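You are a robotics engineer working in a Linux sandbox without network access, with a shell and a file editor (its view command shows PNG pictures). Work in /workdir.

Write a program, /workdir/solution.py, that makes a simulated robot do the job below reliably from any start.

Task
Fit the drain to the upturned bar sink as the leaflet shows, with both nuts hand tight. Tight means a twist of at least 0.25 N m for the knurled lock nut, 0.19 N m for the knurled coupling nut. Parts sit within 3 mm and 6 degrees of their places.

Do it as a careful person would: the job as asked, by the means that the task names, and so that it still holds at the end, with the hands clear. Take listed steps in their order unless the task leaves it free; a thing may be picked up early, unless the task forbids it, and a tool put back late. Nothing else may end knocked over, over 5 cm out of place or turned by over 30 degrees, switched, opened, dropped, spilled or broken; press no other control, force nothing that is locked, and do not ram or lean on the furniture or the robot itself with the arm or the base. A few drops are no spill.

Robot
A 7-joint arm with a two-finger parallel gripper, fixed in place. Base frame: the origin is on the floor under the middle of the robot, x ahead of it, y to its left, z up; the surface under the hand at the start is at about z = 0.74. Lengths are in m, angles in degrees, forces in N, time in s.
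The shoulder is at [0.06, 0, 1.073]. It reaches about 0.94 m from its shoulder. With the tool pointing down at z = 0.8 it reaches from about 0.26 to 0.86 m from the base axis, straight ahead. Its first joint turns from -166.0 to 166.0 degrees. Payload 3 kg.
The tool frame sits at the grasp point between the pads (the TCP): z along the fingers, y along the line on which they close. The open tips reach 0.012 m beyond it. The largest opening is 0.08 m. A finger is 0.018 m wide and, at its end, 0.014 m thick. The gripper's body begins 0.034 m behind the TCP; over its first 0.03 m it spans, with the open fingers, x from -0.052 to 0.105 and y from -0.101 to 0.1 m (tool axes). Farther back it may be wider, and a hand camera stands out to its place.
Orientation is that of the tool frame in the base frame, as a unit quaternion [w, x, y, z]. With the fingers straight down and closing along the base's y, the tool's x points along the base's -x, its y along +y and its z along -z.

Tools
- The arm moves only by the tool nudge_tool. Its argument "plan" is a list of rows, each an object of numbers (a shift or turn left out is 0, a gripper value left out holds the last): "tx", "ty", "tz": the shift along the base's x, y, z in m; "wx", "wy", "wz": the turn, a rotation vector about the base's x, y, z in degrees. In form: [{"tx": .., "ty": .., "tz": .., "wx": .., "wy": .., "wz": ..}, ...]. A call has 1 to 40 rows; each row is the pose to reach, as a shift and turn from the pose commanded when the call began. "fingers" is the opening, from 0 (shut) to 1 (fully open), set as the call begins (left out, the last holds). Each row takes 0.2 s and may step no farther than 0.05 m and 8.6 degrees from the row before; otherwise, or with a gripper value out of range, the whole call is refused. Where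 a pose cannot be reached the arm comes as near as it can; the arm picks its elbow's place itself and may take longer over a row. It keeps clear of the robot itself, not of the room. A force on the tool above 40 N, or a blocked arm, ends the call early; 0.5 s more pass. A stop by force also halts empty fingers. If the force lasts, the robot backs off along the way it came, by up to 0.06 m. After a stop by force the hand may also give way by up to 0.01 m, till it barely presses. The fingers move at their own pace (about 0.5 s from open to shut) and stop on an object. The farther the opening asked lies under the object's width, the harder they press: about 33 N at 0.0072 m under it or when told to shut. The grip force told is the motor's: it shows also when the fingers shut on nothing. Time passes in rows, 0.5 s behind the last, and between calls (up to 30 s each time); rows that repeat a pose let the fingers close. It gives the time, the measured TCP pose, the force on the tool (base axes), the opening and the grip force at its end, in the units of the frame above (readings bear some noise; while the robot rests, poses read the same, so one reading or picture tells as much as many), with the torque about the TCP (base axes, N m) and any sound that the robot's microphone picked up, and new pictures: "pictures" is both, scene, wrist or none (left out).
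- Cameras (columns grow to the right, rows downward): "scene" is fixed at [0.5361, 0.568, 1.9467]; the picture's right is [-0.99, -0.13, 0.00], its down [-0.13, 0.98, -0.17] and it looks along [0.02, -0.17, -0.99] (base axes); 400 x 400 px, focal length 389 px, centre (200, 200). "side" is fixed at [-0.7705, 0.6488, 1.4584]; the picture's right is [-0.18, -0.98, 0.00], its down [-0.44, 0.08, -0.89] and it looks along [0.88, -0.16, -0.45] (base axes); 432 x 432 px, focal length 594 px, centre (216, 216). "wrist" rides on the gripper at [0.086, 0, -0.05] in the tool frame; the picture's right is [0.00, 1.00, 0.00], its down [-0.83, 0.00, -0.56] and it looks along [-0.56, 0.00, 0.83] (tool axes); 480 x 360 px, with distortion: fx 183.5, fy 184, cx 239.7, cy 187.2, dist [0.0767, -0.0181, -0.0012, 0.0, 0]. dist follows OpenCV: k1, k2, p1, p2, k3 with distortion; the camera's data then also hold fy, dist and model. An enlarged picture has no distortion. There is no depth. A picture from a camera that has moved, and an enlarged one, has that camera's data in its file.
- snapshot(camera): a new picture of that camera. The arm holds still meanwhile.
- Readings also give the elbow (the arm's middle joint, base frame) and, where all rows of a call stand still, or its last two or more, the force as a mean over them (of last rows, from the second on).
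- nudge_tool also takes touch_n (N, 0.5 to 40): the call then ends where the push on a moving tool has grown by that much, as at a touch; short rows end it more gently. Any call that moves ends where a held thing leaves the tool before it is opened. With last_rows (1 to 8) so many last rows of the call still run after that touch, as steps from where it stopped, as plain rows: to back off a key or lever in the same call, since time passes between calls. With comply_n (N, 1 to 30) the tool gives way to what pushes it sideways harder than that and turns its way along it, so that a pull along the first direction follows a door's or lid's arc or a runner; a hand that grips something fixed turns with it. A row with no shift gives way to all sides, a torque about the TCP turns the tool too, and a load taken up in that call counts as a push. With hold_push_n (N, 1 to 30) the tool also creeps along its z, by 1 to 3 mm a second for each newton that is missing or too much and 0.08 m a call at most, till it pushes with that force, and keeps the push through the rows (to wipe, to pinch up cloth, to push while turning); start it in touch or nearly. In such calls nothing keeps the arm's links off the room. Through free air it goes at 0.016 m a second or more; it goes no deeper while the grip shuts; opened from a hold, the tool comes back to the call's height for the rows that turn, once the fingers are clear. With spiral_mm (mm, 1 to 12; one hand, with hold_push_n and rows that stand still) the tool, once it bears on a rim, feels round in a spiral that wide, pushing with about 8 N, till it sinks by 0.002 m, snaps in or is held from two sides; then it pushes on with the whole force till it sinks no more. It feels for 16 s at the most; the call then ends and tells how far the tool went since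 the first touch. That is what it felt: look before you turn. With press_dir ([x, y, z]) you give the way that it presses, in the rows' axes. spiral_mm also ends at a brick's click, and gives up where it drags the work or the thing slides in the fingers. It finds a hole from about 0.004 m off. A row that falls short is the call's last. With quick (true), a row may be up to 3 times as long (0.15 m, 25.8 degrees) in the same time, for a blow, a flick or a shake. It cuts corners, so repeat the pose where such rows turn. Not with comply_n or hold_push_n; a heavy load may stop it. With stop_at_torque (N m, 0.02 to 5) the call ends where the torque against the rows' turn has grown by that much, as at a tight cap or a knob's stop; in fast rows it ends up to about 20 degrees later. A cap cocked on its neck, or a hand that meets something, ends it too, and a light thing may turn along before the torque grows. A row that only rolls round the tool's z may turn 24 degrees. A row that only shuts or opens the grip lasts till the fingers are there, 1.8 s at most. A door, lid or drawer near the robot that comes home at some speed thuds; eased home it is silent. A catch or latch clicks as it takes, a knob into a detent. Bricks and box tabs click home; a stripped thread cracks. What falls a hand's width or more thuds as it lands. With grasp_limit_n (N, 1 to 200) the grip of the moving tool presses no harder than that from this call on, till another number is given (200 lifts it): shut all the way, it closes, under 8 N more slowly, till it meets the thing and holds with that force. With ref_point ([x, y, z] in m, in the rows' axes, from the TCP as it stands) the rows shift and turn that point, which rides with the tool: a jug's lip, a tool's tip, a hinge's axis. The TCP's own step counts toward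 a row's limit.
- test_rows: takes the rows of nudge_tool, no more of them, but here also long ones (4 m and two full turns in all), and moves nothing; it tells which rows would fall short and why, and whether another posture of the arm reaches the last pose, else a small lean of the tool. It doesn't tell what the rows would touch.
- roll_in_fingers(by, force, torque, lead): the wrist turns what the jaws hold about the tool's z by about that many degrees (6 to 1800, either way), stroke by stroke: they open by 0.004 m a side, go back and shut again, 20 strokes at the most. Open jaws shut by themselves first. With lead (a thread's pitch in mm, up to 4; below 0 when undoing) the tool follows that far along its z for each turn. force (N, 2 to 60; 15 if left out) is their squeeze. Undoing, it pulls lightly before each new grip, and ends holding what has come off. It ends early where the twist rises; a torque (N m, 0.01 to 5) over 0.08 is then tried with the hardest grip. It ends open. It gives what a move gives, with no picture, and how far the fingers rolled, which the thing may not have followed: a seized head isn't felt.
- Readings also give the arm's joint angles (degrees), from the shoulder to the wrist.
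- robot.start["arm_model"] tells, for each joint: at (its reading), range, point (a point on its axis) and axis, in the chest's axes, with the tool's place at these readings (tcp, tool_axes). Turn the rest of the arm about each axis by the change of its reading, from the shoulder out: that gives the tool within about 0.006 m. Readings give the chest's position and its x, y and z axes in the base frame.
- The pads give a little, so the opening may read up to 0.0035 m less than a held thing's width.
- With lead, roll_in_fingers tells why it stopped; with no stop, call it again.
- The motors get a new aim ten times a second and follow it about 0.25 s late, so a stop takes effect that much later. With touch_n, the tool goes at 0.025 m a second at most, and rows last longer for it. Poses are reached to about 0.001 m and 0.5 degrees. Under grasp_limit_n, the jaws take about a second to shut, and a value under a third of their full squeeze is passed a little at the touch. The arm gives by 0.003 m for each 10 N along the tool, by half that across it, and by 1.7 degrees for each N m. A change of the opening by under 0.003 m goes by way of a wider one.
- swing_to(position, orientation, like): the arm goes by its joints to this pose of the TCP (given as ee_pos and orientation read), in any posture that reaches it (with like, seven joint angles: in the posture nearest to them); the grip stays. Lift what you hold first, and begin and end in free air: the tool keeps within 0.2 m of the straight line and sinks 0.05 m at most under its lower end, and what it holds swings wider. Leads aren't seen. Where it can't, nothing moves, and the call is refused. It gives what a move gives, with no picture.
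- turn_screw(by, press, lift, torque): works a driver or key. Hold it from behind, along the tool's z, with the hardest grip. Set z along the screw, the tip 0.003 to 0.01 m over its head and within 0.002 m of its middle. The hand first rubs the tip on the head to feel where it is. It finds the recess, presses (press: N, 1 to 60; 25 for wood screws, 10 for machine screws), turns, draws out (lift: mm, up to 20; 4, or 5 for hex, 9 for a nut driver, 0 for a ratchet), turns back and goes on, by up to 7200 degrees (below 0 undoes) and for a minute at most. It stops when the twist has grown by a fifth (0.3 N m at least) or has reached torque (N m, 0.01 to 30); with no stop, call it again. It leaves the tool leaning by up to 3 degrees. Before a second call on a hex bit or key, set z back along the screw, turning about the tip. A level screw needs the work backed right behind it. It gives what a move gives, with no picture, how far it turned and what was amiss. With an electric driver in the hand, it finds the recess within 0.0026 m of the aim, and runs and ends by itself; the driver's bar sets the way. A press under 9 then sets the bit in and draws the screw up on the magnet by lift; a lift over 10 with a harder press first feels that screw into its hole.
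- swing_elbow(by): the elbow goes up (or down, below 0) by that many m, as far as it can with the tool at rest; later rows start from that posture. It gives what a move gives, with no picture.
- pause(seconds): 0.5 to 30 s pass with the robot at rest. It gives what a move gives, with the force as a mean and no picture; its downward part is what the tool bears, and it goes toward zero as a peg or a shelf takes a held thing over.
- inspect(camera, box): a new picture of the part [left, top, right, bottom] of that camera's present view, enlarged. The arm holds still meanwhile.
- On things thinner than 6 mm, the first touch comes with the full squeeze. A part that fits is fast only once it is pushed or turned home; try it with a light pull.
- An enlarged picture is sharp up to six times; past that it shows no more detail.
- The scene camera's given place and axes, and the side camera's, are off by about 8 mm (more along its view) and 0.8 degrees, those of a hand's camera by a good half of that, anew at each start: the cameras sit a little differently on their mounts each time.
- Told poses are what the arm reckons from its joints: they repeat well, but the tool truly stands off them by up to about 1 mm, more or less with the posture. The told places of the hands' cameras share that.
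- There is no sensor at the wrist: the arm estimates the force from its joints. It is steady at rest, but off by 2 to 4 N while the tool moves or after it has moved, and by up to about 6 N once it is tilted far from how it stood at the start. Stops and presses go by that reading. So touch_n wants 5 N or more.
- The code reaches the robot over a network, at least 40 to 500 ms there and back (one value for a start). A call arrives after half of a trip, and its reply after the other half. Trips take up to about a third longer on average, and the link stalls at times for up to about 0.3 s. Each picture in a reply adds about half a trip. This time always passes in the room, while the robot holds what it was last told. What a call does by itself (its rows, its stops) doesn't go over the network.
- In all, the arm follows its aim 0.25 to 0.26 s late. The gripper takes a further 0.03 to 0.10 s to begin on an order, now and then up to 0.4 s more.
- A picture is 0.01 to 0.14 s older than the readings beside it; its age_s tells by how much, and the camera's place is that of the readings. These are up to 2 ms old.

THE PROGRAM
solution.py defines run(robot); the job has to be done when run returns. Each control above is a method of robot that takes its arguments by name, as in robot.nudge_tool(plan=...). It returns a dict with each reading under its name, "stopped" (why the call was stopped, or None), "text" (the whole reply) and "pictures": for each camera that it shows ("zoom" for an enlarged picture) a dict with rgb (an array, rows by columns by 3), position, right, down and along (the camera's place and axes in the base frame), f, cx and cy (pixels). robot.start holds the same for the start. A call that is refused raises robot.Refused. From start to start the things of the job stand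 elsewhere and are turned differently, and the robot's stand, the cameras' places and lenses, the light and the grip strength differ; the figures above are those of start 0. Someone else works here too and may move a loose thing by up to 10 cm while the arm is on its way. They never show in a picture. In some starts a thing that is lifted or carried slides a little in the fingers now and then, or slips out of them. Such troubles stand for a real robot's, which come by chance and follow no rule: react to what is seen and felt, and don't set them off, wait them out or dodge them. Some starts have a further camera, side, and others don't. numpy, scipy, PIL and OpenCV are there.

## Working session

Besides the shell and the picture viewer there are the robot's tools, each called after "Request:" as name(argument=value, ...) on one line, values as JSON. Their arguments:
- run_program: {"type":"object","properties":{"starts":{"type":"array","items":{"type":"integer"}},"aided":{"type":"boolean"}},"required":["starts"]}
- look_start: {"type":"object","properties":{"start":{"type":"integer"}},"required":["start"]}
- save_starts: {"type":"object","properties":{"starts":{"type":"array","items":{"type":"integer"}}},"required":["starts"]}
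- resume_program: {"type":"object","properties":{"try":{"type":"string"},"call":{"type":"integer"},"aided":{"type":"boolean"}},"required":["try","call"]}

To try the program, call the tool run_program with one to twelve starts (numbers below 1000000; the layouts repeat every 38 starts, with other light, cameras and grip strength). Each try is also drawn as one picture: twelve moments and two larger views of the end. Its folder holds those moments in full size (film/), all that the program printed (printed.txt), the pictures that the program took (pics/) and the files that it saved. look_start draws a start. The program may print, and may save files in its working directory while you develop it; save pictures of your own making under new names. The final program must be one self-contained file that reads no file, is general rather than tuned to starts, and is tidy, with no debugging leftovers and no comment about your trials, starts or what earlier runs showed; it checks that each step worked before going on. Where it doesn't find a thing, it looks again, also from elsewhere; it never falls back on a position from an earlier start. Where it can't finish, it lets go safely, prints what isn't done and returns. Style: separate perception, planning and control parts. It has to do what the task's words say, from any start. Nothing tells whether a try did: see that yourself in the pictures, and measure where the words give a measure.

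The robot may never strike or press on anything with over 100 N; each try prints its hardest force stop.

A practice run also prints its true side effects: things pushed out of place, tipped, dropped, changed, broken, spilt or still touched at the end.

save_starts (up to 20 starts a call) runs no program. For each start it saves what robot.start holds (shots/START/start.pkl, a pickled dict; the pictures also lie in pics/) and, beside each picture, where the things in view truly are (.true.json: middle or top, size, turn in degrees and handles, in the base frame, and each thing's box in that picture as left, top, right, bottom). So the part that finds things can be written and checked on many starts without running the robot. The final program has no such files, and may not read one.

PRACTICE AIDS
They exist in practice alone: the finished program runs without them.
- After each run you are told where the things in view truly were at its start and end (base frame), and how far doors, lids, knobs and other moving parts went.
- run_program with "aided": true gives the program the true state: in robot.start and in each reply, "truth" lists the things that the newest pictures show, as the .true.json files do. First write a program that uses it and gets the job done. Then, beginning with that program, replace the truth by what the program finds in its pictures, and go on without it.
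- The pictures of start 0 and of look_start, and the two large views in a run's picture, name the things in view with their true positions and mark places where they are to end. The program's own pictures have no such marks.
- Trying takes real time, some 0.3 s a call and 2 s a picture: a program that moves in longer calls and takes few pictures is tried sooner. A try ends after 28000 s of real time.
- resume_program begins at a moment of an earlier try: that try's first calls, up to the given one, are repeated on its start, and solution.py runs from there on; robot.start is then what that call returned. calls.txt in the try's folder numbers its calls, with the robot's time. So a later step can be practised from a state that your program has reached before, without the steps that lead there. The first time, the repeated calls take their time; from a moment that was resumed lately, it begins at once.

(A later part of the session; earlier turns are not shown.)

```bash
cd /workdir && cat src/c_plan.py
```

```text
# ======================================================================================
# Planning
# ======================================================================================

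def hand_axes(yaw, lean=0.0):
    """The tool's axes with the hand camera facing yaw and the fingers leaning forward that way."""
    return turn(yaw * UP) @ turn([0, -lean, 0]) @ np.diag([-1.0, 1.0, -1.0])


class Kinematics:
    """The arm's joints, from the model that the robot gives of itself."""
    MARGIN = 4.0

    def __init__(self, start):
        model, chest = start["arm_model"], np.array(start["chest position"])
        self.at = np.array(model["at"], float)
        self.low, self.high = np.array(model["range"], float).T + [[self.MARGIN], [-self.MARGIN]]
        self.points = np.array(model["point"]) + chest
        self.axes = unit(model["axis"])
        self.tool = Pose(np.array(model["tcp"]) + chest, Rotation.from_matrix(np.array(model["tool_axes"]).T).as_matrix())
        self.shoulder = self.points[1]

    def forward(self, joints):
        """The tool's pose, and a point on each joint's axis with that axis."""
        rotations = turn(self.axes * (joints - self.at)[:, None])
        link, points, axes = upright(np.zeros(3)), [], []
        for point, axis, rotation in zip(self.points, self.axes, rotations):
            points.append(link.to_world(point))
            axes.append(link.R @ axis)
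            link = link @ Pose(point - rotation @ point, rotation)
        return link @ self.tool, np.array(points), np.array(axes)

    def solve(self, pose, like):
        """Joint angles near like that reach the pose with the elbow up, or None."""
        joints = np.array(like, float)
        low = np.maximum(self.low, [-360, -360, -360, 31, -360, -360, -360])
        for count in range(60):
            tool, points, axes = self.forward(joints)
            error = np.r_[pose.p - tool.p, 0.3 * np.radians(rotvec_of(pose.R @ tool.R.T))]
            if np.linalg.norm(error) < 0.3 * MM and count > 4:
                return joints
            jacobian = np.vstack([np.cross(axes, tool.p - points).T, 0.3 * axes.T])
            jacobian[:, (joints <= low) | (joints >= self.high)] *= 0.2
            inverse = jacobian.T @ np.linalg.inv(jacobian @ jacobian.T + 2e-4 * np.eye(6))
            ease = np.zeros(7)
            ease[2] = -0.5 * np.radians(joints[2]) * (count < 12)
            step = np.degrees(inverse @ error + ease - inverse @ (jacobian @ ease))
            joints = np.clip(joints + step * min(1, 20 / (np.abs(step).max() + 1e-9)), low, self.high)
        return None

    def posture(self, pose):
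        """The plain posture for a pose: elbow up, forearm toward the wrist. None if out of reach."""
        wrist = pose.p - 0.21 * pose.axis
        first = azimuth(wrist - self.shoulder)
        yaw = azimuth(np.cross(pose.R[:, 1], UP))
        last = wrap(first - yaw + 45) - 45
        return self.solve(pose, [first, 25, 0, 100, 0, 55, np.clip(last, self.low[6], self.high[6])])


class Scene:
    """What stands where. The bench's frame is the sink's first, with y away from the robot."""
    BOARD = np.array([[-440, -180], [440, 160]]) * MM
    TABLE = np.array([[-800, -225], [455, 500]]) * MM
    TILE = 0.06

    def __init__(self, sink):
        self.sink = sink
        self.bench = sink if sink.R[:, 1] @ sink.p > 0 else sink.turned(turn(180 * UP), sink.p)
        self.board_z = sink.p[2] - SINK.HEIGHT
        self.over_parts = self.board_z + TAILPIECE.height + 0.015
        self.loose = {}
        self.fitted = {}
        self.rails = []

    def on_axis(self, part, foot):
        """The pose of a part on the spud's axis with its foot that high over the mouth."""
        return upright(self.sink.p + (foot + part.height / 2) * UP)

    def foot(self, part, pose):
        """How high over the spud's mouth the middle of the part's foot is."""
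        return pose.p[2] - part.height / 2 - self.sink.p[2]

    def note_fitted(self, part, pose):
        self.fitted[part] = self.sink.inverse() @ pose

    def note(self, sighting):
        """Takes a sighting of a loose part in place of those that it contradicts."""
        part, place = sighting.shape, sighting.pose.p
        self.loose = {shape: old for shape, old in self.loose.items() if not clash(old, sighting)}
        self.loose[part] = sighting
        raised = abs(place[2] - part.height / 2 - self.board_z - RAILS_HEIGHT) < 3.5 * MM
        if part in THIN_RINGS and raised and tilt(part, sighting.pose) < 5:
            self.rails = [pose for pose in self.rails if apart(pose.p, place) > 0.03]
            self.rails.append(Pose(flat(place) + self.board_z * UP, self.bench.R))

    def things(self, but=()):
        everything = [(part, seen.pose) for part, seen in self.loose.items()] + [(RAILS, pose) for pose in self.rails]
        everything += [(part, self.sink @ pose) for part, pose in self.fitted.items()]
        return [(shape, pose) for shape, pose in everything if shape not in but]

    def within(self, points, bounds, margin=0.0):
        q = self.bench.to_local(points)[..., :2]
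        return ((q > bounds[0] + margin) & (q < bounds[1] - margin)).all(axis=-1)

    def screens(self, *but):
        """What may hide other things from a camera."""
        return [(SINK, self.sink)] + [(s, p) for s, p in self.things(but) if s is TAILPIECE or s in self.fitted]

    def ground(self, points):
        """The height of the surface under the points."""
        out = np.abs(self.sink.to_local(points)[..., :2]).max(axis=-1)
        z = np.where(self.within(points, self.BOARD), self.board_z, self.board_z - SINK.BOARD_THICKNESS)
        z = np.where(out < 141 * MM, self.board_z + 2 * MM, z)
        return np.where(out < 100 * MM, self.sink.p[2] - SINK.SPUD_HEIGHT, z)

    def floor(self, middle, half):
        """Points spread over the bench round the sink, within half of the middle."""
        points = self.sink.to_world(lattice((0.7, 0.4, 0), self.TILE))
        out = np.abs(self.sink.to_local(points)[:, :2]).max(axis=1)
        points = points[(out > 0.15) & self.within(points, self.TABLE, -self.TILE / 2)]
        points = points[np.abs((points - middle) @ self.bench.R)[:, :2].max(axis=1) < half + self.TILE / 2]
        return np.c_[points[:, :2], self.ground(points)]

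    def chart(self, middle, half, earlier_sink):
        """A fine grid on the ground round the middle, and where its points lay when the sink had the earlier pose."""
        steps = np.arange(-half, half, 1.5 * MM)
        points = middle + np.stack(np.meshgrid(steps, steps, [0]), axis=-1)[:, :, 0] @ self.bench.R.T
        points[..., 2] = self.ground(points)
        on_sink = points[..., 2:] > self.board_z + MM
        return points, np.where(on_sink, earlier_sink.to_world(self.sink.to_local(points)), points)

    def leaflet_foot(self):
        """How near the leaflet may stand, in the bench's y: behind the board, and behind any part that lies there."""
        ends = [self.bench.to_local(seen.pose.p) + [0, part.extent(self.bench.R[:, 1] @ seen.pose.axis), 0]
                for part, seen in self.loose.items()]
        return max([0.19] + [y for x, y, _ in ends if x > -0.03])

    def room(self, points, but=()):
        """The least distance of the points from all that stands up from the ground."""
        q, b = self.sink.to_local(points), self.bench.to_local(points)
        over_top, off_axis = q[:, 2] + SINK.SPUD_HEIGHT, np.hypot(q[:, 0], q[:, 1])
        corner = np.abs(q[:, :2]) - (0.079 - 0.11 * np.minimum(over_top, 0))[:, None]
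        height = points[:, 2] - self.board_z
        bowl = np.where(over_top < -2 * MM, outside(*corner.T) - 0.025, np.inf)
        spud = np.minimum(outside(off_axis - 0.019, q[:, 2]), outside(off_axis - 0.023, q[:, 2] + 0.024))
        leaflet = outside(0.9 * (self.leaflet_foot() + 0.45 * height - b[:, 1]), -0.03 - b[:, 0], height - 0.3)
        tray = outside(b[:, 0] + 0.5, height - 0.07)
        others = [shape.distance(pose.to_local(points)) for shape, pose in self.things(but)]
        return float(np.min([bowl, spud, leaflet, tray] + others))

    def headroom(self, points):
        return float((points[:, 2] - self.ground(points)).min())


BODY_POINTS = np.vstack([block.surface(7 * MM) for block in BODY_BLOCKS[:-1]] + [BODY_BLOCKS[-1].surface(15 * MM)])


@functools.lru_cache(maxsize=64)
def finger_points(gap):
    return np.vstack([block.surface(4 * MM) for block in finger_blocks(gap)])


def hand_points(gap):
    return np.vstack([BODY_POINTS, finger_points(gap)])


def tip_depth(lean):
    """How far under the grasp point the fingertips reach when the hand leans."""
    return TIP * np.cos(np.radians(lean)) + 9.5 * MM * abs(np.sin(np.radians(lean)))


@dataclass
class Grasp:
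    pose: Pose
    width: float
    opening: float
    hover: Pose


class Planner:
    """Chooses the hand's poses and the ways between them."""
    WRIST_REACH = 0.712
    SPINS = np.arange(-105, 196, 15)
    SLIDE = 0.06
    LEANS = (0, 8, -8, 15, -15, 22, -22, 30, -30, -38, -46, -54, -62)

    def __init__(self, kinematics, scene):
        self.kinematics, self.scene = kinematics, scene
        self.shoulder = kinematics.shoulder

    def bearing(self, point):
        return azimuth(point - self.shoulder)

    def polar(self, pose):
        """A hand's pose as its radius, bearing, height, spin from that bearing, and tip."""
        level = pose.R @ hand_axes(0).T
        yaw = np.degrees(2 * np.arctan2(*Rotation.from_matrix(level).as_quat()[2:]))
        bearing = self.bearing(pose.p)
        return np.r_[apart(pose.p, self.shoulder), bearing, pose.p[2], wrap(yaw - bearing - 45) + 45,
                     rotvec_of(turn(-yaw * UP) @ level)[:2]]

    def from_polar(self, polar):
        radius, bearing, z, spin, *tip = polar
        return Pose(flat(self.shoulder) + radius * heading(bearing) + z * UP,
                    turn((bearing + spin) * UP) @ turn([*tip, 0]) @ hand_axes(0))

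    def spin(self, pose):
        return self.polar(pose)[3]

    def wrist(self, pose):
        """About where the middle of the wrist is."""
        flange = pose.p - 0.207 * pose.axis
        out = flange - self.shoulder
        return flange - 0.088 * unit(out - (out @ pose.axis) * pose.axis)

    def overreach(self, pose):
        """How much farther from the shoulder the wrist would have to be than it easily goes."""
        return max(0.0, np.linalg.norm(self.wrist(pose) - self.shoulder) - self.WRIST_REACH)

    def within_reach(self, pose):
        """The pose, drawn in toward the robot as far as the arm's reach asks."""
        for _ in range(4):
            pose = pose.shifted(-self.overreach(pose) * heading(self.bearing(pose.p)))
        return pose

    def reaches(self, pose):
        """Whether the arm gets there with its links clear of the scene."""
        joints = self.kinematics.posture(pose) if self.overreach(pose) < 0.012 else None
        if joints is None:
            return False
        points = self.kinematics.forward(joints)[1]
        return self.clears_links(np.vstack([np.linspace(points[3], points[5], 8), pose.p - 0.207 * pose.axis]))

    def clears_links(self, middles):
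        """Whether there is room for the arm's thick links round these points."""
        over_bowl = SINK.BOWL.distance(self.scene.sink.to_local(middles)).min()
        return min(self.scene.room(middles), self.scene.headroom(middles), over_bowl) > 0.07

    def clearance(self, poses, points, but=()):
        return min(min(self.scene.room(q, but), self.scene.headroom(q)) for q in (p.to_world(points) for p in poses))

    def between(self, start, goal):
        a, b = self.polar(start), self.polar(goal)
        change = np.abs(b - a)
        length = np.linalg.norm([change[0], np.radians(change[1]) * max(a[0], b[0]), change[2]])
        turned = np.linalg.norm([b[1] + b[3] - a[1] - a[3], *change[4:]])
        count = int(max(length / 0.03, turned / 7)) + 1
        return [self.from_polar(a + (b - a) * k / count) for k in range(1, count)] + [goal]

    def route(self, start, goal, points):
        """Poses from start to goal that keep the points (tool frame) clear: up, round and down."""
        least = min(self.clearance([start, goal], points), 4 * MM) - MM
        near = apart(start.p, goal.p) < 0.03 and np.linalg.norm(rotvec_of(goal.R @ start.R.T)) < 20
        if near and self.clearance(self.between(start, goal), points) > least:
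            return self.between(start, goal)
        for z in np.arange(min(start.p[2], goal.p[2]), 1.3, 0.015):
            a, b = (self.within_reach(p.shifted((z - p.p[2]) * UP)) if z > p.p[2] else p for p in (start, goal))
            across = [a] + [self.within_reach(pose) for pose in self.between(a, b)[:-1]] + [b]
            lowest = min(pose.to_world(points)[:, 2].min() for pose in across)
            if (lowest > self.scene.over_parts and self.clearance(across, points) > 0.018
                    and self.clears_links(np.array([self.wrist(pose) for pose in across]))):
                up, down = self.between(start, a), self.between(b, goal)
                if self.clearance(up + down, points) > least:
                    return up + across[1:] + down
        raise NoWay("there is no clear way")

    def lookout(self, start, target, height, merit):
        """A pose that high over the target for the hand camera. merit tells how good a pose's view is (0 to 1)."""
        options, points = [], hand_points(FULL_GAP)
        for spin in (0, 45, -45, 90, -90, 135, 180):
            yaw = self.bearing(target) + spin
            pose = Pose(target + height * UP + (0.064 - 0.45 * height) * heading(yaw), hand_axes(yaw))
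            while self.clearance([self.within_reach(pose)], points) < 0.025:
                pose = pose.shifted(0.01 * UP)
            pose = self.within_reach(pose)
            cost = (5 * (1 - merit(pose)) + np.linalg.norm(pose.p - target) / height
                    + abs(spin) / 400 + abs(spin - self.spin(start)) / 600)
            options.append((cost, pose))
        return self.first_reached(options, lambda pose: [pose], "there is no place to look from")

    def first_reached(self, options, poses_of, trouble):
        for _, option in sorted(options, key=lambda option: option[0]):
            if all(self.reaches(pose) for pose in poses_of(option)):
                return option
        raise NoWay(trouble)

    def grasps_from_above(self, part, pose):
        """Ways to take a part by its upper end, each with its cost. The soft gasket is taken by its wall.

        A thin ring that lies flat on the ground is only caught by the whole edge of the fingertips, so with no lean.
        """
        handling = HANDLING[part]
        axis = np.sign(pose.axis[2]) * pose.axis if abs(pose.axis[2]) < np.cos(np.radians(5)) else UP
        wall = part.radius - handling.width / 2
        grips = [(0, -wall, 6 * MM), (0, wall, 6 * MM)] if part is GASKET else [(0, 0, 14 * MM), (0.7, 0, 7 * MM)]
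        grounded = part in THIN_RINGS and pose.p[2] - part.height / 2 - self.scene.ground(pose.p) < 3 * MM
        for spin, lean, (cost, aside, play) in itertools.product(self.SPINS, [0] if grounded else self.LEANS, grips):
            R = turn_onto(UP, axis) @ hand_axes(self.bearing(pose.p) + spin, lean)
            hand = Pose(pose.p + (handling.toe + tip_depth(lean) - part.height / 2) * axis + aside * R[:, 1], R)
            hover = hand.shifted((part.height - handling.toe + 0.022) * axis)
            yield cost + abs(lean) / 10, Grasp(hand, handling.width, handling.width + play, hover)

    def grasps_across(self, part, pose):
        """Ways to take a part that lies on its side, each with its cost."""
        width = HANDLING[part].width if part is TAILPIECE else 2 * part.radius
        holds = [(0, 23 * MM), (1.5, 5 * MM), (9, -22 * MM)] if part is TAILPIECE else [(0, 0.0)]
        for yaw, lean, play, (cost, along) in itertools.product(
                azimuth(pose.axis) + np.array([0, 180, 12, -12, 168, 192]), self.LEANS, (16 * MM, 8 * MM), holds):
            hold = pose.to_world(along * UP)
            ground = max(pose.p[2] - part.depth(pose.axis), self.scene.ground(hold))
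            hand = Pose(flat(hold) + max(hold[2], ground + tip_depth(lean) + 1.5 * MM) * UP, hand_axes(yaw, lean))
            cost += abs(lean) / 30 + 10 * abs(pose.axis @ hand.R[:, 1]) + (16 * MM - play) / 0.008
            yield cost, Grasp(hand, width, width + play, hand.shifted((part.radius + 0.03) * UP))

    def tilt_left(self, part, pose, hand):
        """The least tilt that the hand, holding the part like that, can give it close over the board."""
        leans = np.radians(np.arange(-79, 41) if part is TAILPIECE else np.arange(-58, 31))
        x, _, z = pose.axis @ hand.R
        upward = -x * np.sin(leans) - z * np.cos(leans)
        return np.degrees(np.arccos(min(1.0, (np.abs(upward) if part in WIDE_RINGS else upward).max())))

    def grasp(self, start, part, pose, shunned=()):
        """The best way to take the part. shunned: hand poses that have not worked."""
        options = []
        for cost, grasp in (self.grasps_across if lies_on_its_side(part, pose) else self.grasps_from_above)(part, pose):
            hand, spin = grasp.pose, self.spin(grasp.pose)
            body_room = self.clearance([hand], BODY_POINTS) if self.overreach(hand) < 0.012 else 0
            blocks = sum(abs(hand.R[:, 1] @ other.R[:, 1]) > 0.9 and apart(hand.p, other.p) < 0.06 for other in shunned)
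            if body_room < 4 * MM or blocks > 2:
                continue
            fingers = hand.to_world(finger_points(grasp.opening))
            buried = max(0.0, -self.scene.headroom(fingers))
            room = self.scene.room(fingers + buried * UP, (part, RAILS) if part is GASKET else (part,))
            cost += (abs(spin - 30) / 150 + abs(spin - self.spin(start)) / 300 + self.overreach(hand) / 0.003
                     + 3 * max(0, 1 - room / 0.007) + 4 * max(0, 1 - body_room / 0.022) + 4 * blocks + buried / 0.002)
            if has_toppled(part, pose):
                cost += np.clip(self.tilt_left(part, pose, hand) - 8, 0, 20 if part is TAILPIECE else 180) / 2.5
            if room > 0.5 * MM and buried < 9 * MM:
                options.append((cost, grasp))
        return self.first_reached(options, lambda grasp: [grasp.pose, grasp.hover], "there is no way to take it")

    def slides(self, part, pose):
        """The directions in which a part can slide that far, each with the cost of the place that it comes to."""
        frame, scene = pose.to_world(part.frame()), self.scene
        level, least = scene.ground(frame), min(scene.room(frame, (part,)), 4 * MM) - MM
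        for yaw in np.r_[azimuth(scene.sink.R[:, 0]) + np.arange(0, 360, 30), azimuth(pose.axis), azimuth(-pose.axis)]:
            way = heading(yaw)
            swept = np.vstack([frame + share * self.SLIDE * way for share in (1 / 3, 2 / 3, 1)])
            end = pose.p + self.SLIDE * way
            if (scene.room(swept, [part]) > least and scene.within(end, Scene.TABLE, 0.035)
                    and scene.ground(end) > level.min() - 3 * MM and scene.ground(swept).max() < level.max() + MM):
                crowding = max(0.0, 0.1 - scene.room(end[None], (part,)))
                yield (crowding + 2 * max(0.0, apart(end, self.shoulder) - 0.6)) / 0.02, way

    def shoving(self, part, pose, shunned=()):
        """The open hand's way to slide a part that it cannot take to a better place, with one finger.

        The finger goes into a ring that lies flat, and behind anything else. shunned: hand poses tried before.
        """
        scene, fingers, options = self.scene, finger_points(FULL_GAP), []
        hollow = part in WIDE_RINGS and not has_toppled(part, pose)
        for (cost, way), aside in itertools.product(self.slides(part, pose), [0] if hollow else [0, -9 * MM, 9 * MM]):
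            first = 8 * MM if hollow else -part.extent(-way @ pose.axis) - 18 * MM
            tips = flat(pose.p) + aside * np.cross(UP, way) + np.linspace(first, first + self.SLIDE + 8 * MM, 4)[:, None] * way
            cost += abs(aside) / 0.009
            tips[:, 2] = min(scene.ground(np.vstack([tips, pose.p])).max(), pose.p[2]) + MM
            for spin, lean, side in itertools.product(self.SPINS, self.LEANS[:10], (-1, 1)):
                R = hand_axes(self.bearing(pose.p) + spin, lean)
                finger = flat(R @ [0, side * (FULL_GAP / 2 + 7 * MM), TIP]) - tip_depth(lean) * UP
                hands = [Pose(tip - finger, R) for tip in tips]
                strain = max(self.overreach(hands[0]), self.overreach(hands[-1]))
                if strain > 5 * MM or scene.room(hands[0].to_world(fingers), [part] if hollow else []) < 3 * MM:
                    continue
                room = min(self.clearance(hands[::3], BODY_POINTS),
                           *(scene.room(hand.to_world(fingers), [part]) for hand in hands))
                if room > 4 * MM and self.clearance(hands, fingers, [part]) > -4 * MM:
                    over = hands[0].shifted((2 * part.depth(pose.axis) + 0.025) * UP)
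                    tried = sum(apart(over.p, other.p) < 0.02 for other in shunned)
                    options.append((cost + 4 * max(0, 1 - room / 0.022) + strain / 0.003 + abs(lean) / 30 + 3 * tried,
                                    [over] + hands))
        return self.first_reached(options, list, "there is no way to take it or to shove it to a better place")

    def stands(self, part, held, gap):
        """The leans and heights at which the hand can set the held part on the ground, the most upright first.

        A tube that would fall over again is rather laid down flat, to be taken better from there.
        """
        stands = []
        for lean in range(-79, 41, 2):
            hand = Pose(np.zeros(3), hand_axes(0, lean))
            rest, left = part.depth((hand @ held).axis) - (hand @ held).p[2], tilt(part, hand @ held)
            height = max(rest, MM - hand.to_world(finger_points(gap))[:, 2].min(),
                         6 * MM - hand.to_world(BODY_POINTS)[:, 2].min())
            if height < rest + 5 * MM:
                stands.append((16 + abs(left - 90) if part is TAILPIECE and left > 16 else left, lean, height))
        return [stand[1:] for stand in sorted(stands)]

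    def setting_up(self, start, part, held, gap):
        """The hand's pose that sets a toppled part on a free spot of the board, as upright as the hand can lean."""
        scene, points, options = self.scene, hand_points(gap + 0.012), []
        stands = list(enumerate(self.stands(part, held, gap)[:18:3]))
        for spot in scene.floor(start.p, 0.8):
            crowding, radius = max(0.0, 0.11 - scene.room(spot[None] + 0.02 * UP)), apart(spot, self.shoulder)
            if not scene.within(spot, Scene.BOARD, 0.05) or crowding > 0.05 or radius > 0.76:
                continue
            for (rank, (lean, height)), swing in itertools.product(stands, (0, -30, 30, -60, -90)):
                hand = Pose(spot + height * UP, hand_axes(self.bearing(spot) + (165 if lean < 0 else 15) + swing, lean))
                room = scene.room(hand.to_world(points))
                if room > 0.02:
                    options.append((10 * rank + apart(spot, start.p) / 0.15 + abs(swing) / 60 + max(0, 2 - room / 0.03)
                                    + crowding / 0.015 + max(0.0, 0.58 - radius) / 0.04, hand))
        return self.first_reached(options, lambda hand: [hand], "there is no free spot to set it up")

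    def presenting(self, part, held, axes, target):
        """The hand's pose, with about those axes, that has the held part upright at the target."""
        axes = turn_onto(top_side(part, Pose(target, axes) @ held), UP) @ axes
        return Pose(target - axes @ held.p, axes)

    def lowest_foot(self, part, held, axes, gap):
        """How far down the axis the hand can take the part's foot."""
        handling, fingers = HANDLING[part], finger_points(gap)
        for foot in np.arange(handling.seat - 1.5 * MM, handling.entry + 0.015, MM):
            hand = self.presenting(part, held, axes, self.scene.on_axis(part, foot).p)
            if self.clearance([hand], fingers) > 0.5 * MM and self.clearance([hand], BODY_POINTS) > 3 * MM:
                return foot
        return np.inf

    def placing(self, start, part, held, gap):
        """The hand's axes for setting the held part on the spud."""
        handling, options = HANDLING[part], []
        level = self.presenting(part, held, start.R, self.scene.sink.p)
        for spin in self.SPINS:
            axes = turn((spin - self.spin(level)) * UP) @ level.R
            foot = self.lowest_foot(part, held, axes, gap)
            if np.isfinite(foot):
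                poses = [self.presenting(part, held, axes, self.scene.on_axis(part, z).p)
                         for z in (foot, handling.entry + 0.045)]
                options.append((foot / 0.003 + abs(spin - 20) / 100 + abs(spin - self.spin(start)) / 150, poses))
        return self.first_reached(options, list, "there is no way to set it on")[0].R

    def on_nut(self, part, middle, turned, back=0.0):
        """The hand on a nut that it has turned by that angle, or drawn back from there.

        The lock nut is taken from above. Over the coupling nut stands the tailpiece, so there the hand lies nearly level.
        """
        middle, yaw = middle - PITCH * turned / 360 * UP, self.bearing(middle) - turned
        if part is LOCK_NUT:
            return Pose(middle + (7.5 * MM + back) * UP, hand_axes(yaw + 105))
        return Pose(middle - (3 * MM + back) * heading(yaw - 25) + 3 * MM * UP, hand_axes(yaw + 155, -79))

    def stroke(self, part, middle):
        """The first and last angle of the longest stroke on the nut that the arm can make."""
        for length in range(LONGEST_STROKE[part], 45, -10):
            for first in (0, 10, -10, 20, 30):
                if all(self.reaches(self.on_nut(part, middle, first + share * length)) for share in (0, 0.5, 1)):
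                    return first, first + length
        raise NoWay("the hand cannot get round it")

    def pressing(self, part, pose, gap):
        """The hand's way to push the high side of a ring that hangs on the spud outward and down, with one finger."""
        mouth, high = self.scene.sink.p, -unit(flat(top_side(part, pose)))
        bearing = self.bearing(mouth)
        axes = hand_axes(bearing + wrap(2 * (azimuth(high) + 90 - bearing - 20)) / 2 + 20)
        caught = SINK.SHOULDER + part.height
        stations = [(20.3 * MM, 8 * MM), (20.3 * MM, caught), (24.2 * MM, caught - 4.5 * MM),
                    (24.2 * MM, max(HANDLING[part].seat + part.height, -0.042))]
        return [Pose(mouth + (radius - gap / 2) * high + (tips + TIP) * UP, axes) for radius, tips in stations]
```

View /tmp/m.png

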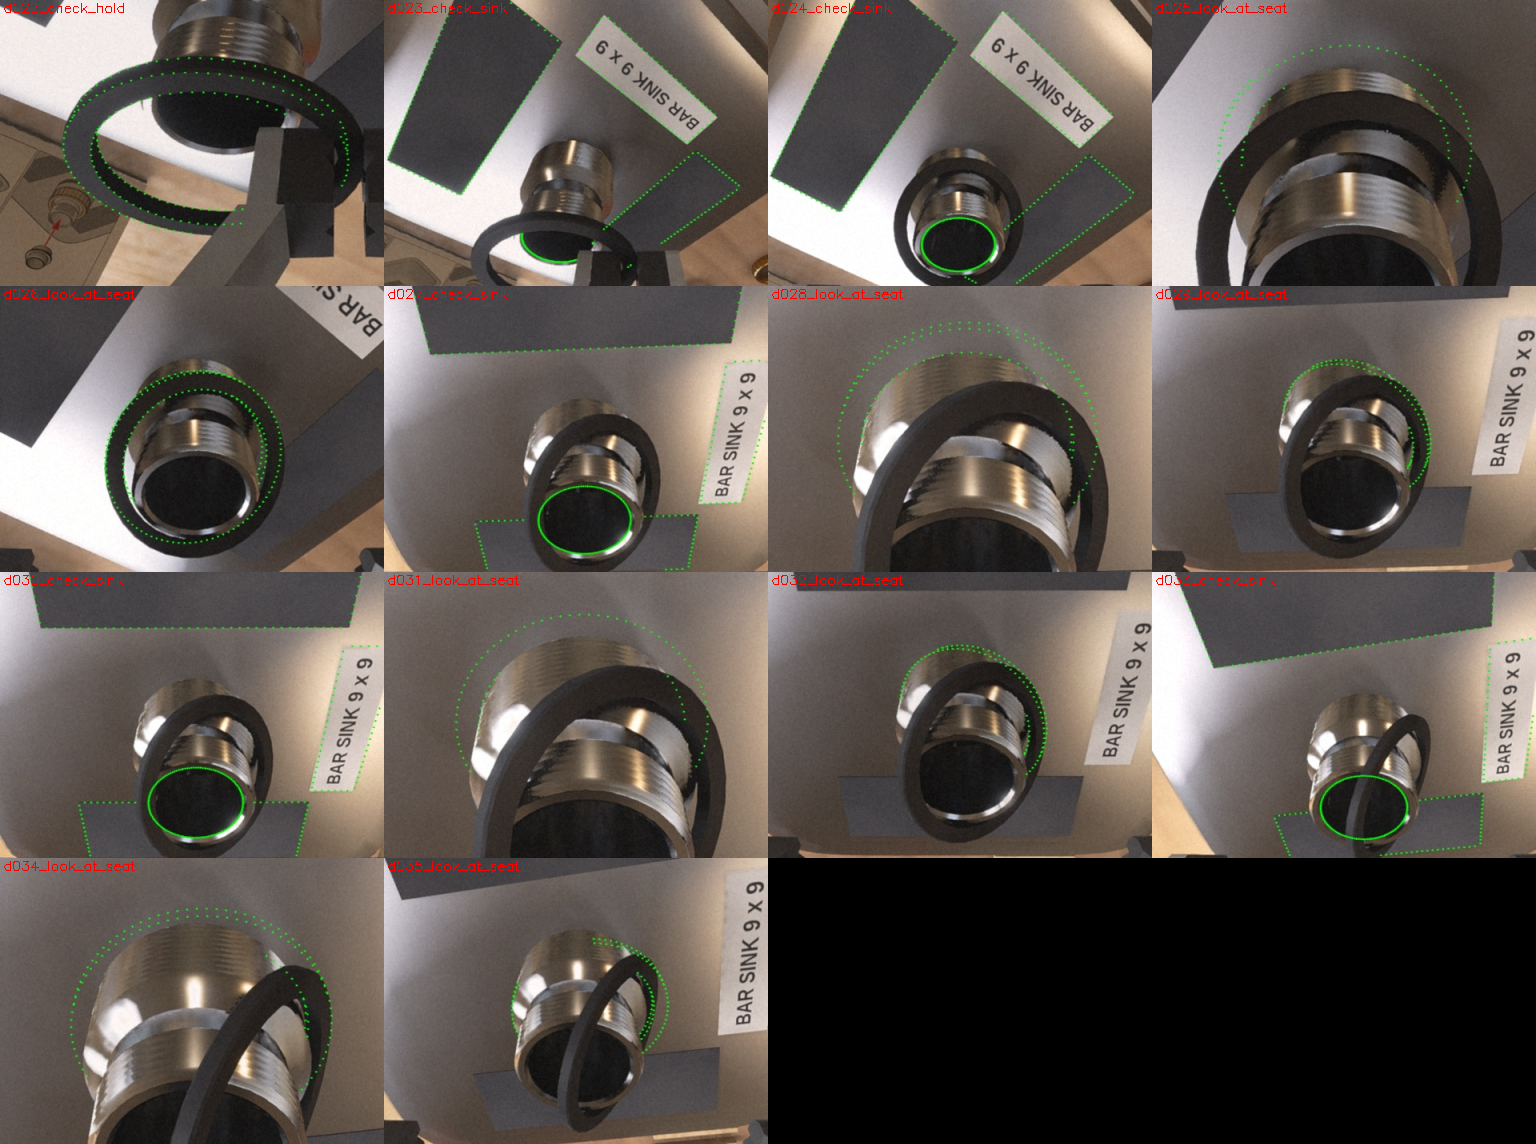

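```bash
cd /workdir && for d in runs/037_start* runs/038_start*; do echo "== $d"; awk '/>>> The pressure ring is in/{exit} /look_at_seat|lower |check_hold [0-9.]*s held|>>>/' $d/log.txt | sed -e 's/scale [0-9.]*: //; s/look_at_seat [0-9.]*s//; s/check_hold [0-9.]*s//' | awk '/held/{h=$0;next} /lower/{print h, $0; next} {print}' | grep -v ">>> .*in its place" | cut -c1-130; done | head -230
```

```text
== runs/037_start38
   held [-1.  25.5  9.8] [  0.2  -1.1 -57.3]   lower 3.2s True foot 1.4
  #16  rubber gasket fit 0.54 col 1.00 p[463.7 495.1 863.2] tilt 4.1
  #17  rubber gasket fit 0.66 col 1.00 p[462.8 491.4 873.2] tilt 16.7
  #19  rubber gasket fit 0.66 col 1.00 p[462.2 491.7 859.2] tilt 3.7
>>> The fibre friction ring: it slipped out of the fingers.
   held [-0.7 -0.5  8. ] [ -0.4  -1.  -57.3]   lower 4.8s True foot -39.7
  #38  fibre friction ring fit 0.78 col 1.00 p[463.6 490.7 862.6] tilt 0.5
   held [-0.2 -0.3  8.2] [ -0.3  -0.3 -57.3]   lower 7.2s True foot -42.3
  #45  pressure ring fit 0.85 col 1.00 p[463.5 491.6 867.9] tilt 0.1
== runs/037_start39
   held [ -2.8 -26.1  12.2] [ -7.3   1.5 -56.8]   lower 3.7s True foot 0.7
  #23  rubber gasket fit 0.46 col 1.00 p[462.1 563.6 865.5] tilt 1.8
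  #24  rubber gasket fit 0.71 col 1.00 p[462.  560.9 876.6] tilt 25.7
  #26  rubber gasket fit 0.67 col 1.00 p[461.6 562.  860.7] tilt 0.3
   held [-0.3  0.3  5.9] [  0.1  -1.  -57.3]   lower 4.9s True foot -37.3
  #35  fibre friction ring fit 0.71 col 1.00 p[462.6 562.2 864. ] tilt 1.0
   held [-5.9  0.7 10.9] [ 29.   -0.4 -49.4]   lower 7.7s True foot -42.0
  #44  pressure ring fit 0.76 col 1.00 p[462.6 562.5 869. ] tilt 1.2
== runs/037_start40
   held [ -1.  -25.4  11.2] [ -0.    0.1 -57.3]   lower 4.8s True foot 0.4
  #16  rubber gasket fit 0.71 col 1.00 p[462.5 491.5 860.2] tilt 0.6
   held [0.8 0.8 6.6] [  0.3  -1.1 -57.3]   lower 6.7s True foot -37.9
  #23  fibre friction ring fit 0.66 col 1.00 p[462.9 491.4 862.7] tilt 0.3
   held [0.2 0.6 8.6] [ -0.6   0.2 -57.3]   lower 6.9s True foot -42.9
  #30  pressure ring fit 0.78 col 1.00 p[462.  491.2 868.2] tilt 0.1
== runs/037_start44
   held [ -1.1 -25.7  11. ] [ -2.1   1.  -57.3]   lower 4.9s True foot 0.0
  #26  rubber gasket fit 0.72 col 1.00 p[498.9 385.9 859.7] tilt 0.6
   held [0.3 0.7 6.9] [ -1.1   1.  -57.3]   lower 5.3s True foot -37.7
  #34  fibre friction ring fit 0.77 col 1.00 p[499.4 385.2 862.5] tilt 3.3
   held [0.1 0.5 9.1] [ -0.7   0.1 -57.3]   lower 5.9s True foot -41.8
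  #41  pressure ring fit 0.74 col 1.00 p[499.5 384.7 867.8] tilt 0.2
== runs/037_start45
   held [ -1.2 -26.4  11.1] [ -1.8   0.5 -57.3]   lower 4.6s True foot 0.3
  #18  rubber gasket fit 0.70 col 0.96 p[357.  455.9 860.4] tilt 0.4
   held [-0.1 -0.2  6.8] [ -0.2  -0.4 -57.3]   lower 5.4s True foot -38.1
  #26  fibre friction ring fit 0.78 col 1.00 p[357.2 455.4 863.3] tilt 3.1
>>> The pressure ring: it is not where it seemed to be.
   held [ 1.  -0.1  9.8] [ -0.6  -0.1 -57.3]   lower 12.0s True foot -42.3
  #40  pressure ring fit 0.74 col 1.00 p[357.8 456.2 868.7] tilt 0.1
== runs/037_start46
   held [ -2.1 -25.9   8.1] [ -7.7   2.8 -56.7]   lower 5.0s True foot 4.7
  #17  rubber gasket fit 0.71 col 1.00 p[356.8 386.1 861.6] tilt 0.3
   held [0.1 0.3 5.9] [ -1.    0.1 -57.3]   lower 6.7s True foot -37.2
  #25  fibre friction ring fit 0.71 col 1.00 p[357.  386.5 864.8] tilt 0.4
   held [-0.2  0.3  8.8] [  0.   -0.3 -57.3]   lower 5.4s True foot -42.4
  #32  pressure ring fit 0.75 col 1.00 p[358.  386.2 869.8] tilt 0.9
== runs/037_start50
   held [ -1.2 -26.7   9. ] [ -0.6   1.2 -57.3]   lower 5.8s True foot 2.9
  #16  rubber gasket fit 0.69 col 1.00 p[392.5 491.  861.4] tilt 0.3
   held [-0.1 -0.2  6.1] [ -1.    0.6 -57.3]   lower 7.9s True foot -37.0
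  #24  fibre friction ring fit 0.78 col 1.00 p[392.8 491.5 864.6] tilt 2.9
   held [-0.  -0.6  9.3] [ -0.5  -0.  -57.3]   lower 9.8s True foot -41.5
  #32  pressure ring fit 0.78 col 1.00 p[393.6 492.3 869.2] tilt 1.2
== runs/037_start52
   held [ -0.3 -26.3   8.9] [ -3.8   1.  -57.2]   lower 3.9s True foot 2.8
  #21  rubber gasket fit 0.59 col 0.97 p[357.5 384.  861.5] tilt 0.5
  #22  rubber gasket fit 0.54 col 0.94 p[357.4 384.2 861.2] tilt 0.7
   held [-0.6 -0.9  6.5] [ -1.1   1.1 -57.3]   lower 5.2s True foot -37.6
  #33  fibre friction ring fit 0.72 col 1.00 p[357.9 384.2 864.3] tilt 2.6
   held [ 0.2 -0.7  8.4] [ -0.3  -0.  -57.3]   lower 7.4s True foot -42.2
  #40  pressure ring fit 0.73 col 1.00 p[358.7 384.8 868.9] tilt 1.7
== runs/037_start53
   held [ -1.9 -26.    9.7] [ -0.1  -0.  -57.3]   lower 2.9s True foot 1.3
  #16  rubber gasket fit 0.77 col 1.00 p[428.  527.7 861.6] tilt 0.5
   held [-0.3  0.   6.3] [ -0.4  -0.  -57.3]   lower 5.5s True foot -38.4
  #24  fibre friction ring fit 0.75 col 1.00 p[428.7 527.9 864.6] tilt 2.8
   held [ 0.7  0.1 10. ] [ -8.2  -0.  -56.7]   lower 6.3s True foot -42.1
  #32  pressure ring fit 0.82 col 1.00 p[428.4 528.2 869.3] tilt 0.5
== runs/037_start54
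   held [ -5.3 -27.2   9.1] [ -7.8   0.9 -56.8]   lower 5.0s True foot 4.0
  #19  rubber gasket fit 0.50 col 1.00 p[392.  422.3 863.8] tilt 3.3
  #20  rubber gasket fit 0.77 col 1.00 p[391.3 418.9 876.3] tilt 24.7
  #22  rubber gasket fit 0.64 col 1.00 p[392.2 421.3 860.8] tilt 0.8
  #23  rubber gasket fit 0.60 col 1.00 p[392.3 421.3 860.7] tilt 1.0
   held [0.1 0.4 6. ] [  0.   -0.4 -57.3]   lower 5.7s True foot -37.2
  #31  fibre friction ring fit 0.77 col 1.00 p[392.5 421.  864. ] tilt 2.8
   held [1.  0.1 8.3] [ -0.4   0.  -57.3]   lower 6.1s True foot -42.0
  #38  pressure ring fit 0.82 col 1.00 p[392.4 421.4 869.1] tilt 0.2
== runs/037_start57
   held [ -3.7 -27.5  11.9] [ -0.8   0.9 -57.3]   lower 4.8s True foot -0.4
  #18  rubber gasket fit 0.46 col 1.00 p[427.8 457.6 863.8] tilt 2.2
  #19  rubber gasket fit 0.65 col 1.00 p[427.1 454.9 875.4] tilt 18.7
  #21  rubber gasket fit 0.59 col 1.00 p[427.7 455.2 860.5] tilt 0.5
  #22  rubber gasket fit 0.56 col 1.00 p[427.8 455.2 860.3] tilt 0.4
   held [0.3 0.2 6.5] [  0.4  -1.  -57.3]   lower 5.7s True foot -38.2
  #29  fibre friction ring fit 0.69 col 1.00 p[428.1 455.8 863.3] tilt 0.4
   held [-0.1  0.   9.3] [ -0.5   0.4 -57.3]   lower 9.0s True foot -42.3
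  #37  pressure ring fit 0.74 col 1.00 p[427.5 455.6 868.8] tilt 2.1
== runs/037_start58
   held [ -1.  -26.1  10.5] [  0.    0.1 -57.3]   lower 5.4s True foot 0.5
  #16  rubber gasket fit 0.68 col 1.00 p[464.4 422.7 869. ] tilt 7.8
  #17  rubber gasket fit 0.73 col 1.00 p[463.5 420.7 875.2] tilt 17.1
  #19  rubber gasket fit 0.77 col 1.00 p[463.6 421.8 860.3] tilt 0.3
   held [0.3 0.  6.3] [ -0.2  -0.6 -57.3]   lower 8.5s True foot -37.7
  #27  fibre friction ring fit 0.84 col 1.00 p[463.3 420.8 863.2] tilt 0.5
   held [0.6 0.  8.8] [ -0.5   0.4 -57.3]   lower 7.7s True foot -42.7
  #33  pressure ring fit 0.81 col 1.00 p[464.2 421.  868.5] tilt 0.3
== runs/038_start79
   held [-5.1 25.9 13.5] [ 24.7   2.8 -51.6]   lower 4.0s True foot 0.8
  #22  rubber gasket fit 0.66 col 0.95 p[393.6 350.4 860. ] tilt 0.4
  #23  rubber gasket fit 0.61 col 0.93 p[393.6 350.5 859.9] tilt 0.6
   held [0.3 0.1 6.7] [ -0.7   0.6 -57.3]   lower 6.2s True foot -37.6
  #31  fibre friction ring fit 0.68 col 1.00 p[393.5 350.6 862.6] tilt 0.4
   held [-0.2 -0.2  8.8] [ -0.5   0.2 -57.3]   lower 9.6s True foot -42.6
  #37  pressure ring fit 0.78 col 1.00 p[392.8 349.5 868.4] tilt 1.7
== runs/038_start80
   held [ -1.7 -26.2  11.3] [ -0.1   0.1 -57.3]   lower 2.6s True foot -0.1
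  #16  rubber gasket fit 0.71 col 1.00 p[463.4 423.1 859.9] tilt 0.9
   held [-0.5  0.1  6.4] [ -0.3   0.2 -57.3]   lower 6.3s True foot -37.9
  #24  fibre friction ring fit 0.78 col 1.00 p[462.7 422.1 862.3] tilt 1.6
   held [-0.6 -0.4  8.8] [ -0.4   0.2 -57.3]   lower 10.6s True foot -42.2
  #30  pressure ring fit 0.79 col 1.00 p[463.6 422.4 868.3] tilt 0.5
== runs/038_start81
   held [ -3.4 -27.7  10.9] [ -1.2   1.2 -57.3]   lower 4.9s True foot 0.5
  #19  rubber gasket fit 0.41 col 0.86 p[427.  529.5 866.9] tilt 4.0
  #20  rubber gasket fit 0.66 col 0.75 p[427.  527.2 875.4] tilt 22.6
  #22  rubber gasket fit 0.74 col 0.31 p[426.5 527.3 862. ] tilt 2.3
  #23  rubber gasket fit 0.64 col 0.22 p[426.1 527.5 861.9] tilt 0.7
  #25  rubber gasket fit 0.70 col 0.54 p[426.5 527.8 861.3] tilt 0.2
  #26  rubber gasket fit 0.62 col 0.56 p[426.5 527.9 861.3] tilt 0.5
   held [ 0.2 -0.4  5.7] [ -0.5  -0.6 -57.3]   lower 5.6s True foot -37.1
  #34  fibre friction ring fit 0.70 col 0.97 p[427.8 527.7 864.3] tilt 0.2
   held [-0.4 -0.2  8.3] [ -0.2   0.  -57.3]   lower 9.4s True foot -42.5
  #41  pressure ring fit 0.79 col 0.74 p[427.8 527.7 869.6] tilt 0.0
  #42  pressure ring fit 0.73 col 0.73 p[427.8 527.3 869.7] tilt 2.9
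== runs/038_start85
   held [ -5.4 -27.3   9.3] [ -7.6   0.3 -56.8]   lower 2.3s True foot 3.6
  #20  rubber gasket fit 0.48 col 1.00 p[392.5 492.3 862.3] tilt 0.2
  #21  rubber gasket fit 0.69 col 1.00 p[392.2 489.5 876. ] tilt 21.5
  #23  rubber gasket fit 0.69 col 1.00 p[392.  491.7 859.8] tilt 1.6
   held [0.2 0.  5.8] [ -0.5  -0.9 -57.3]   lower 6.0s True foot -36.6
  #31  fibre friction ring fit 0.74 col 1.00 p[391.7 491.2 862.6] tilt 1.5
   held [-4.6  0.2 10.6] [ 30.1   0.9 -48.7]   lower 6.0s True foot -41.2
  #40  pressure ring fit 0.77 col 1.00 p[392.1 490.7 867.9] tilt 1.0
== runs/038_start86
   held [ -6.4 -28.6  13.5] [ -2.6   1.5 -57.2]   lower 5.3s True foot -1.6
  #25  rubber gasket fit 0.10 col 0.09 p[356.9 387.7 858.3] tilt 4.0
  #26  rubber gasket fit 0.40 col 0.88 p[355.8 384.8 891.2] tilt 22.6
  #28  rubber gasket fit 0.16 col 0.39 p[355.9 385.4 861.7] tilt 1.9
  #29  rubber gasket fit 0.29 col 1.00 p[351.3 386.8 868.8] tilt 25.0
  #31  rubber gasket fit 0.10 col 0.35 p[354.9 387.3 856.8] tilt 0.6
  #32  rubber gasket fit 0.31 col 1.00 p[351.7 386.5 869.9] tilt 25.5
  #34  rubber gasket fit 0.12 col 0.80 p[354.3 387.1 862.9] tilt 1.9
  #35  rubber gasket fit 0.25 col 0.88 p[349.3 388.8 869.1] tilt 2.8
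  #54  rubber gasket fit 0.09 col 0.55 p[357.4 384.4 862.8] tilt 1.0
  #55  rubber gasket fit 0.37 col 1.00 p[359.4 387.3 873.5] tilt 27.0
  #57  rubber gasket fit 0.16 col 0.19 p[355.6 386.2 859.8] tilt 1.4
  #58  rubber gasket fit 0.33 col 1.00 p[353.2 393.7 862.4] tilt 22.5
  #60  rubber gasket fit 0.16 col 0.11 p[358.3 387.3 862.7] tilt 3.4
  #61  rubber gasket fit 0.25 col 0.14 p[357.  391.  867.5] tilt 22.6
>>> The rubber gasket: it is not to be seen.
  #70  rubber gasket fit 0.20 col 0.19 p[356.2 388.3 857.4] tilt 5.5
  #71  rubber gasket fit 0.28 col 0.19 p[358.5 391.3 864.4] tilt 23.4
>>> The rubber gasket: it is not to be seen.
  #80  rubber gasket fit 0.21 col 0.20 p[356.2 388.3 857.4] tilt 4.8
  #81  rubber gasket fit 0.21 col 0.02 p[357.  392.6 867.2] tilt 24.0
>>> The rubber gasket: it is not to be seen.
  #90  rubber gasket fit 0.14 col 0.22 p[356.1 388.1 855.4] tilt 0.7
  #91  rubber gasket fit 0.22 col 0.72 p[354.5 391.2 869.6] tilt 28.1
>>> The rubber gasket: it is not to be seen.
  #100  rubber gasket fit 0.15 col 0.28 p[356.1 388.3 856.8] tilt 2.3
  #101  rubber gasket fit 0.36 col 0.63 p[357.8 392.6 862.9] tilt 21.6
  #103  rubber gasket fit 0.18 col 0.02 p[357.1 389.  857.4] tilt 7.0
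  #104  rubber gasket fit 0.28 col 0.06 p[354.7 390.8 864. ] tilt 23.1
>>> The rubber gasket: it is not to be seen.
>>> Stopped: the rubber gasket could not be fitted.
>>> Not done: fit the rubber gasket, fit the fibre friction ring, fit the pressure ring, fit the knurled lock nut, tighten the knu
== runs/038_start87
   held [ -1.2 -25.5  10.2] [ -1.9   0.1 -57.3]   lower 3.9s True foot 1.1
  #20  rubber gasket fit 0.75 col 1.00 p[285.3 455.9 860.4] tilt 0.4
   held [0.  0.8 5.7] [ -0.7   0.2 -57.3]   lower 5.3s True foot -37.0
  #28  fibre friction ring fit 0.77 col 1.00 p[286.  456.  863.5] tilt 2.7
   held [0.2 0.3 8.2] [ -0.4  -0.4 -57.3]   lower 5.5s True foot -40.6
  #35  pressure ring fit 0.80 col 1.00 p[285.5 456.8 868.7] tilt 0.3
== runs/038_start89
   held [ -2.4 -25.6  11.3] [  0.2   0.5 -57.3]   lower 4.7s True foot -0.5
  #15  rubber gasket fit 0.75 col 1.00 p[356.9 386.6 860.1] tilt 0.4
   held [0.3 0.2 6.5] [ -0.8   0.1 -57.3]   lower 5.7s True foot -38.5
  #22  fibre friction ring fit 0.72 col 1.00 p[357.5 386.  863.3] tilt 0.1
   held [0.4 0.2 8.7] [ -0.4   0.  -57.3]   lower 6.1s True foot -42.2
  #28  pressure ring fit 0.78 col 1.00 p[357.7 386.6 868.4] tilt 0.4
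== runs/038_start93
   held [ -0.7 -26.6   9.7] [ -2.9   1.7 -57.2]   lower 4.4s True foot 1.3
  #20  rubber gasket fit 0.67 col 1.00 p[463.2 491.9 860.6] tilt 0.5
   held [ 0.4 -0.5  6. ] [ -0.2  -0.5 -57.3]   lower 4.6s True foot -36.4
  #28  fibre friction ring fit 0.74 col 0.97 p[463.3 491.9 863.3] tilt 0.8
   held [ 0.5 -0.1  8.5] [ -0.2  -0.3 -57.3]   lower 7.0s True foot -42.2
  #35  pressure ring fit 0.77 col 1.00 p[463.6 492.4 868.8] tilt 1.0
== runs/038_start94
   held [ -1.5 -25.6   7.3] [ -6.2   0.9 -57. ]   lower 4.5s True foot 4.9
  #31  rubber gasket fit 0.76 col 1.00 p[321.  421.  861.4] tilt 0.6
   held [-0.3  0.1  6. ] [ -0.4  -0.4 -57.3]   lower 7.5s True foot -37.2
  #39  fibre friction ring fit 0.79 col 1.00 p[320.5 420.5 864.7] tilt 3.0
   held [-0.4  0.4  9.2] [  0.7   0.  -57.3]   lower 6.6s True foot -42.1
  #46  pressure ring fit 0.76 col 1.00 p[320.9 420.5 869.8] tilt 0.2
== runs/038_start97
   held [ -0.6 -25.6   7.4] [ -1.2  -0.8 -57.3]   lower 3.7s True foot 4.3
  #16  rubber gasket fit 0.33 col 0.42 p[359.1 459.2 865.5] tilt 3.8
  #17  rubber gasket fit 0.40 col 0.60 p[358.4 456.8 874.4] tilt 14.1
  #19  rubber gasket fit 0.69 col 1.00 p[357.2 456.5 861.8] tilt 0.4
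   held [ 0.4 -0.4  5.8] [ -1.2   0.7 -57.3]   lower 5.3s True foot -37.1
  #26  fibre friction ring fit 0.69 col 1.00 p[358.5 456.2 864.9] tilt 1.0
   held [-0.6 -0.5  8.9] [ -0.3   0.1 -57.3]   lower 10.1s True foot -42.4
  #33  pressure ring fit 0.75 col 1.00 p[359.3 456.9 869.3] tilt 1.2
== runs/038_start98
   held [-1.6 25.9  7.6] [  0.2  -2.6 -57.2]   lower 2.9s True foot 3.5
  #17  rubber gasket fit 0.59 col 1.00 p[499.1 529.9 864.6] tilt 0.8
  #18  rubber gasket fit 0.69 col 1.00 p[498.3 527.2 873.8] tilt 14.8
  #20  rubber gasket fit 0.77 col 1.00 p[497.6 527.5 861. ] tilt 0.5
   held [-0.6 -0.4  5.8] [ -0.1  -0.9 -57.3]   lower 4.0s True foot -37.2
  #28  fibre friction ring fit 0.83 col 1.00 p[498.3 526.7 864. ] tilt 3.0
   held [-0.2  0.2  9.5] [ -0.6  -0.3 -57.3]   lower 8.0s True foot -43.1
  #34  pressure ring fit 0.85 col 1.00 p[498.2 526.9 869. ] tilt 0.1
== runs/038_start99
   held [ -1.3 -26.6   9.5] [ -0.2   0.6 -57.3]   lower 3.5s True foot 1.1
  #16  rubber gasket fit 0.68 col 1.00 p[428.2 456.3 862.1] tilt 0.2
   held [ 0.3 -0.5  5.4] [ -0.8   0.4 -57.3]   lower 5.2s True foot -36.5
  #23  fibre friction ring fit 0.64 col 1.00 p[428.8 457.1 865. ] tilt 0.2
  #24  fibre friction ring fit 0.62 col 1.00 p[428.8 457.1 865.2] tilt 2.6
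   held [-0.6 -0.5  9. ] [ -0.6   0.4 -57.3]   lower 6.3s True foot -42.6
  #39  pressure ring fit 0.73 col 1.00 p[428.2 456.8 870.8] tilt 0.2
```

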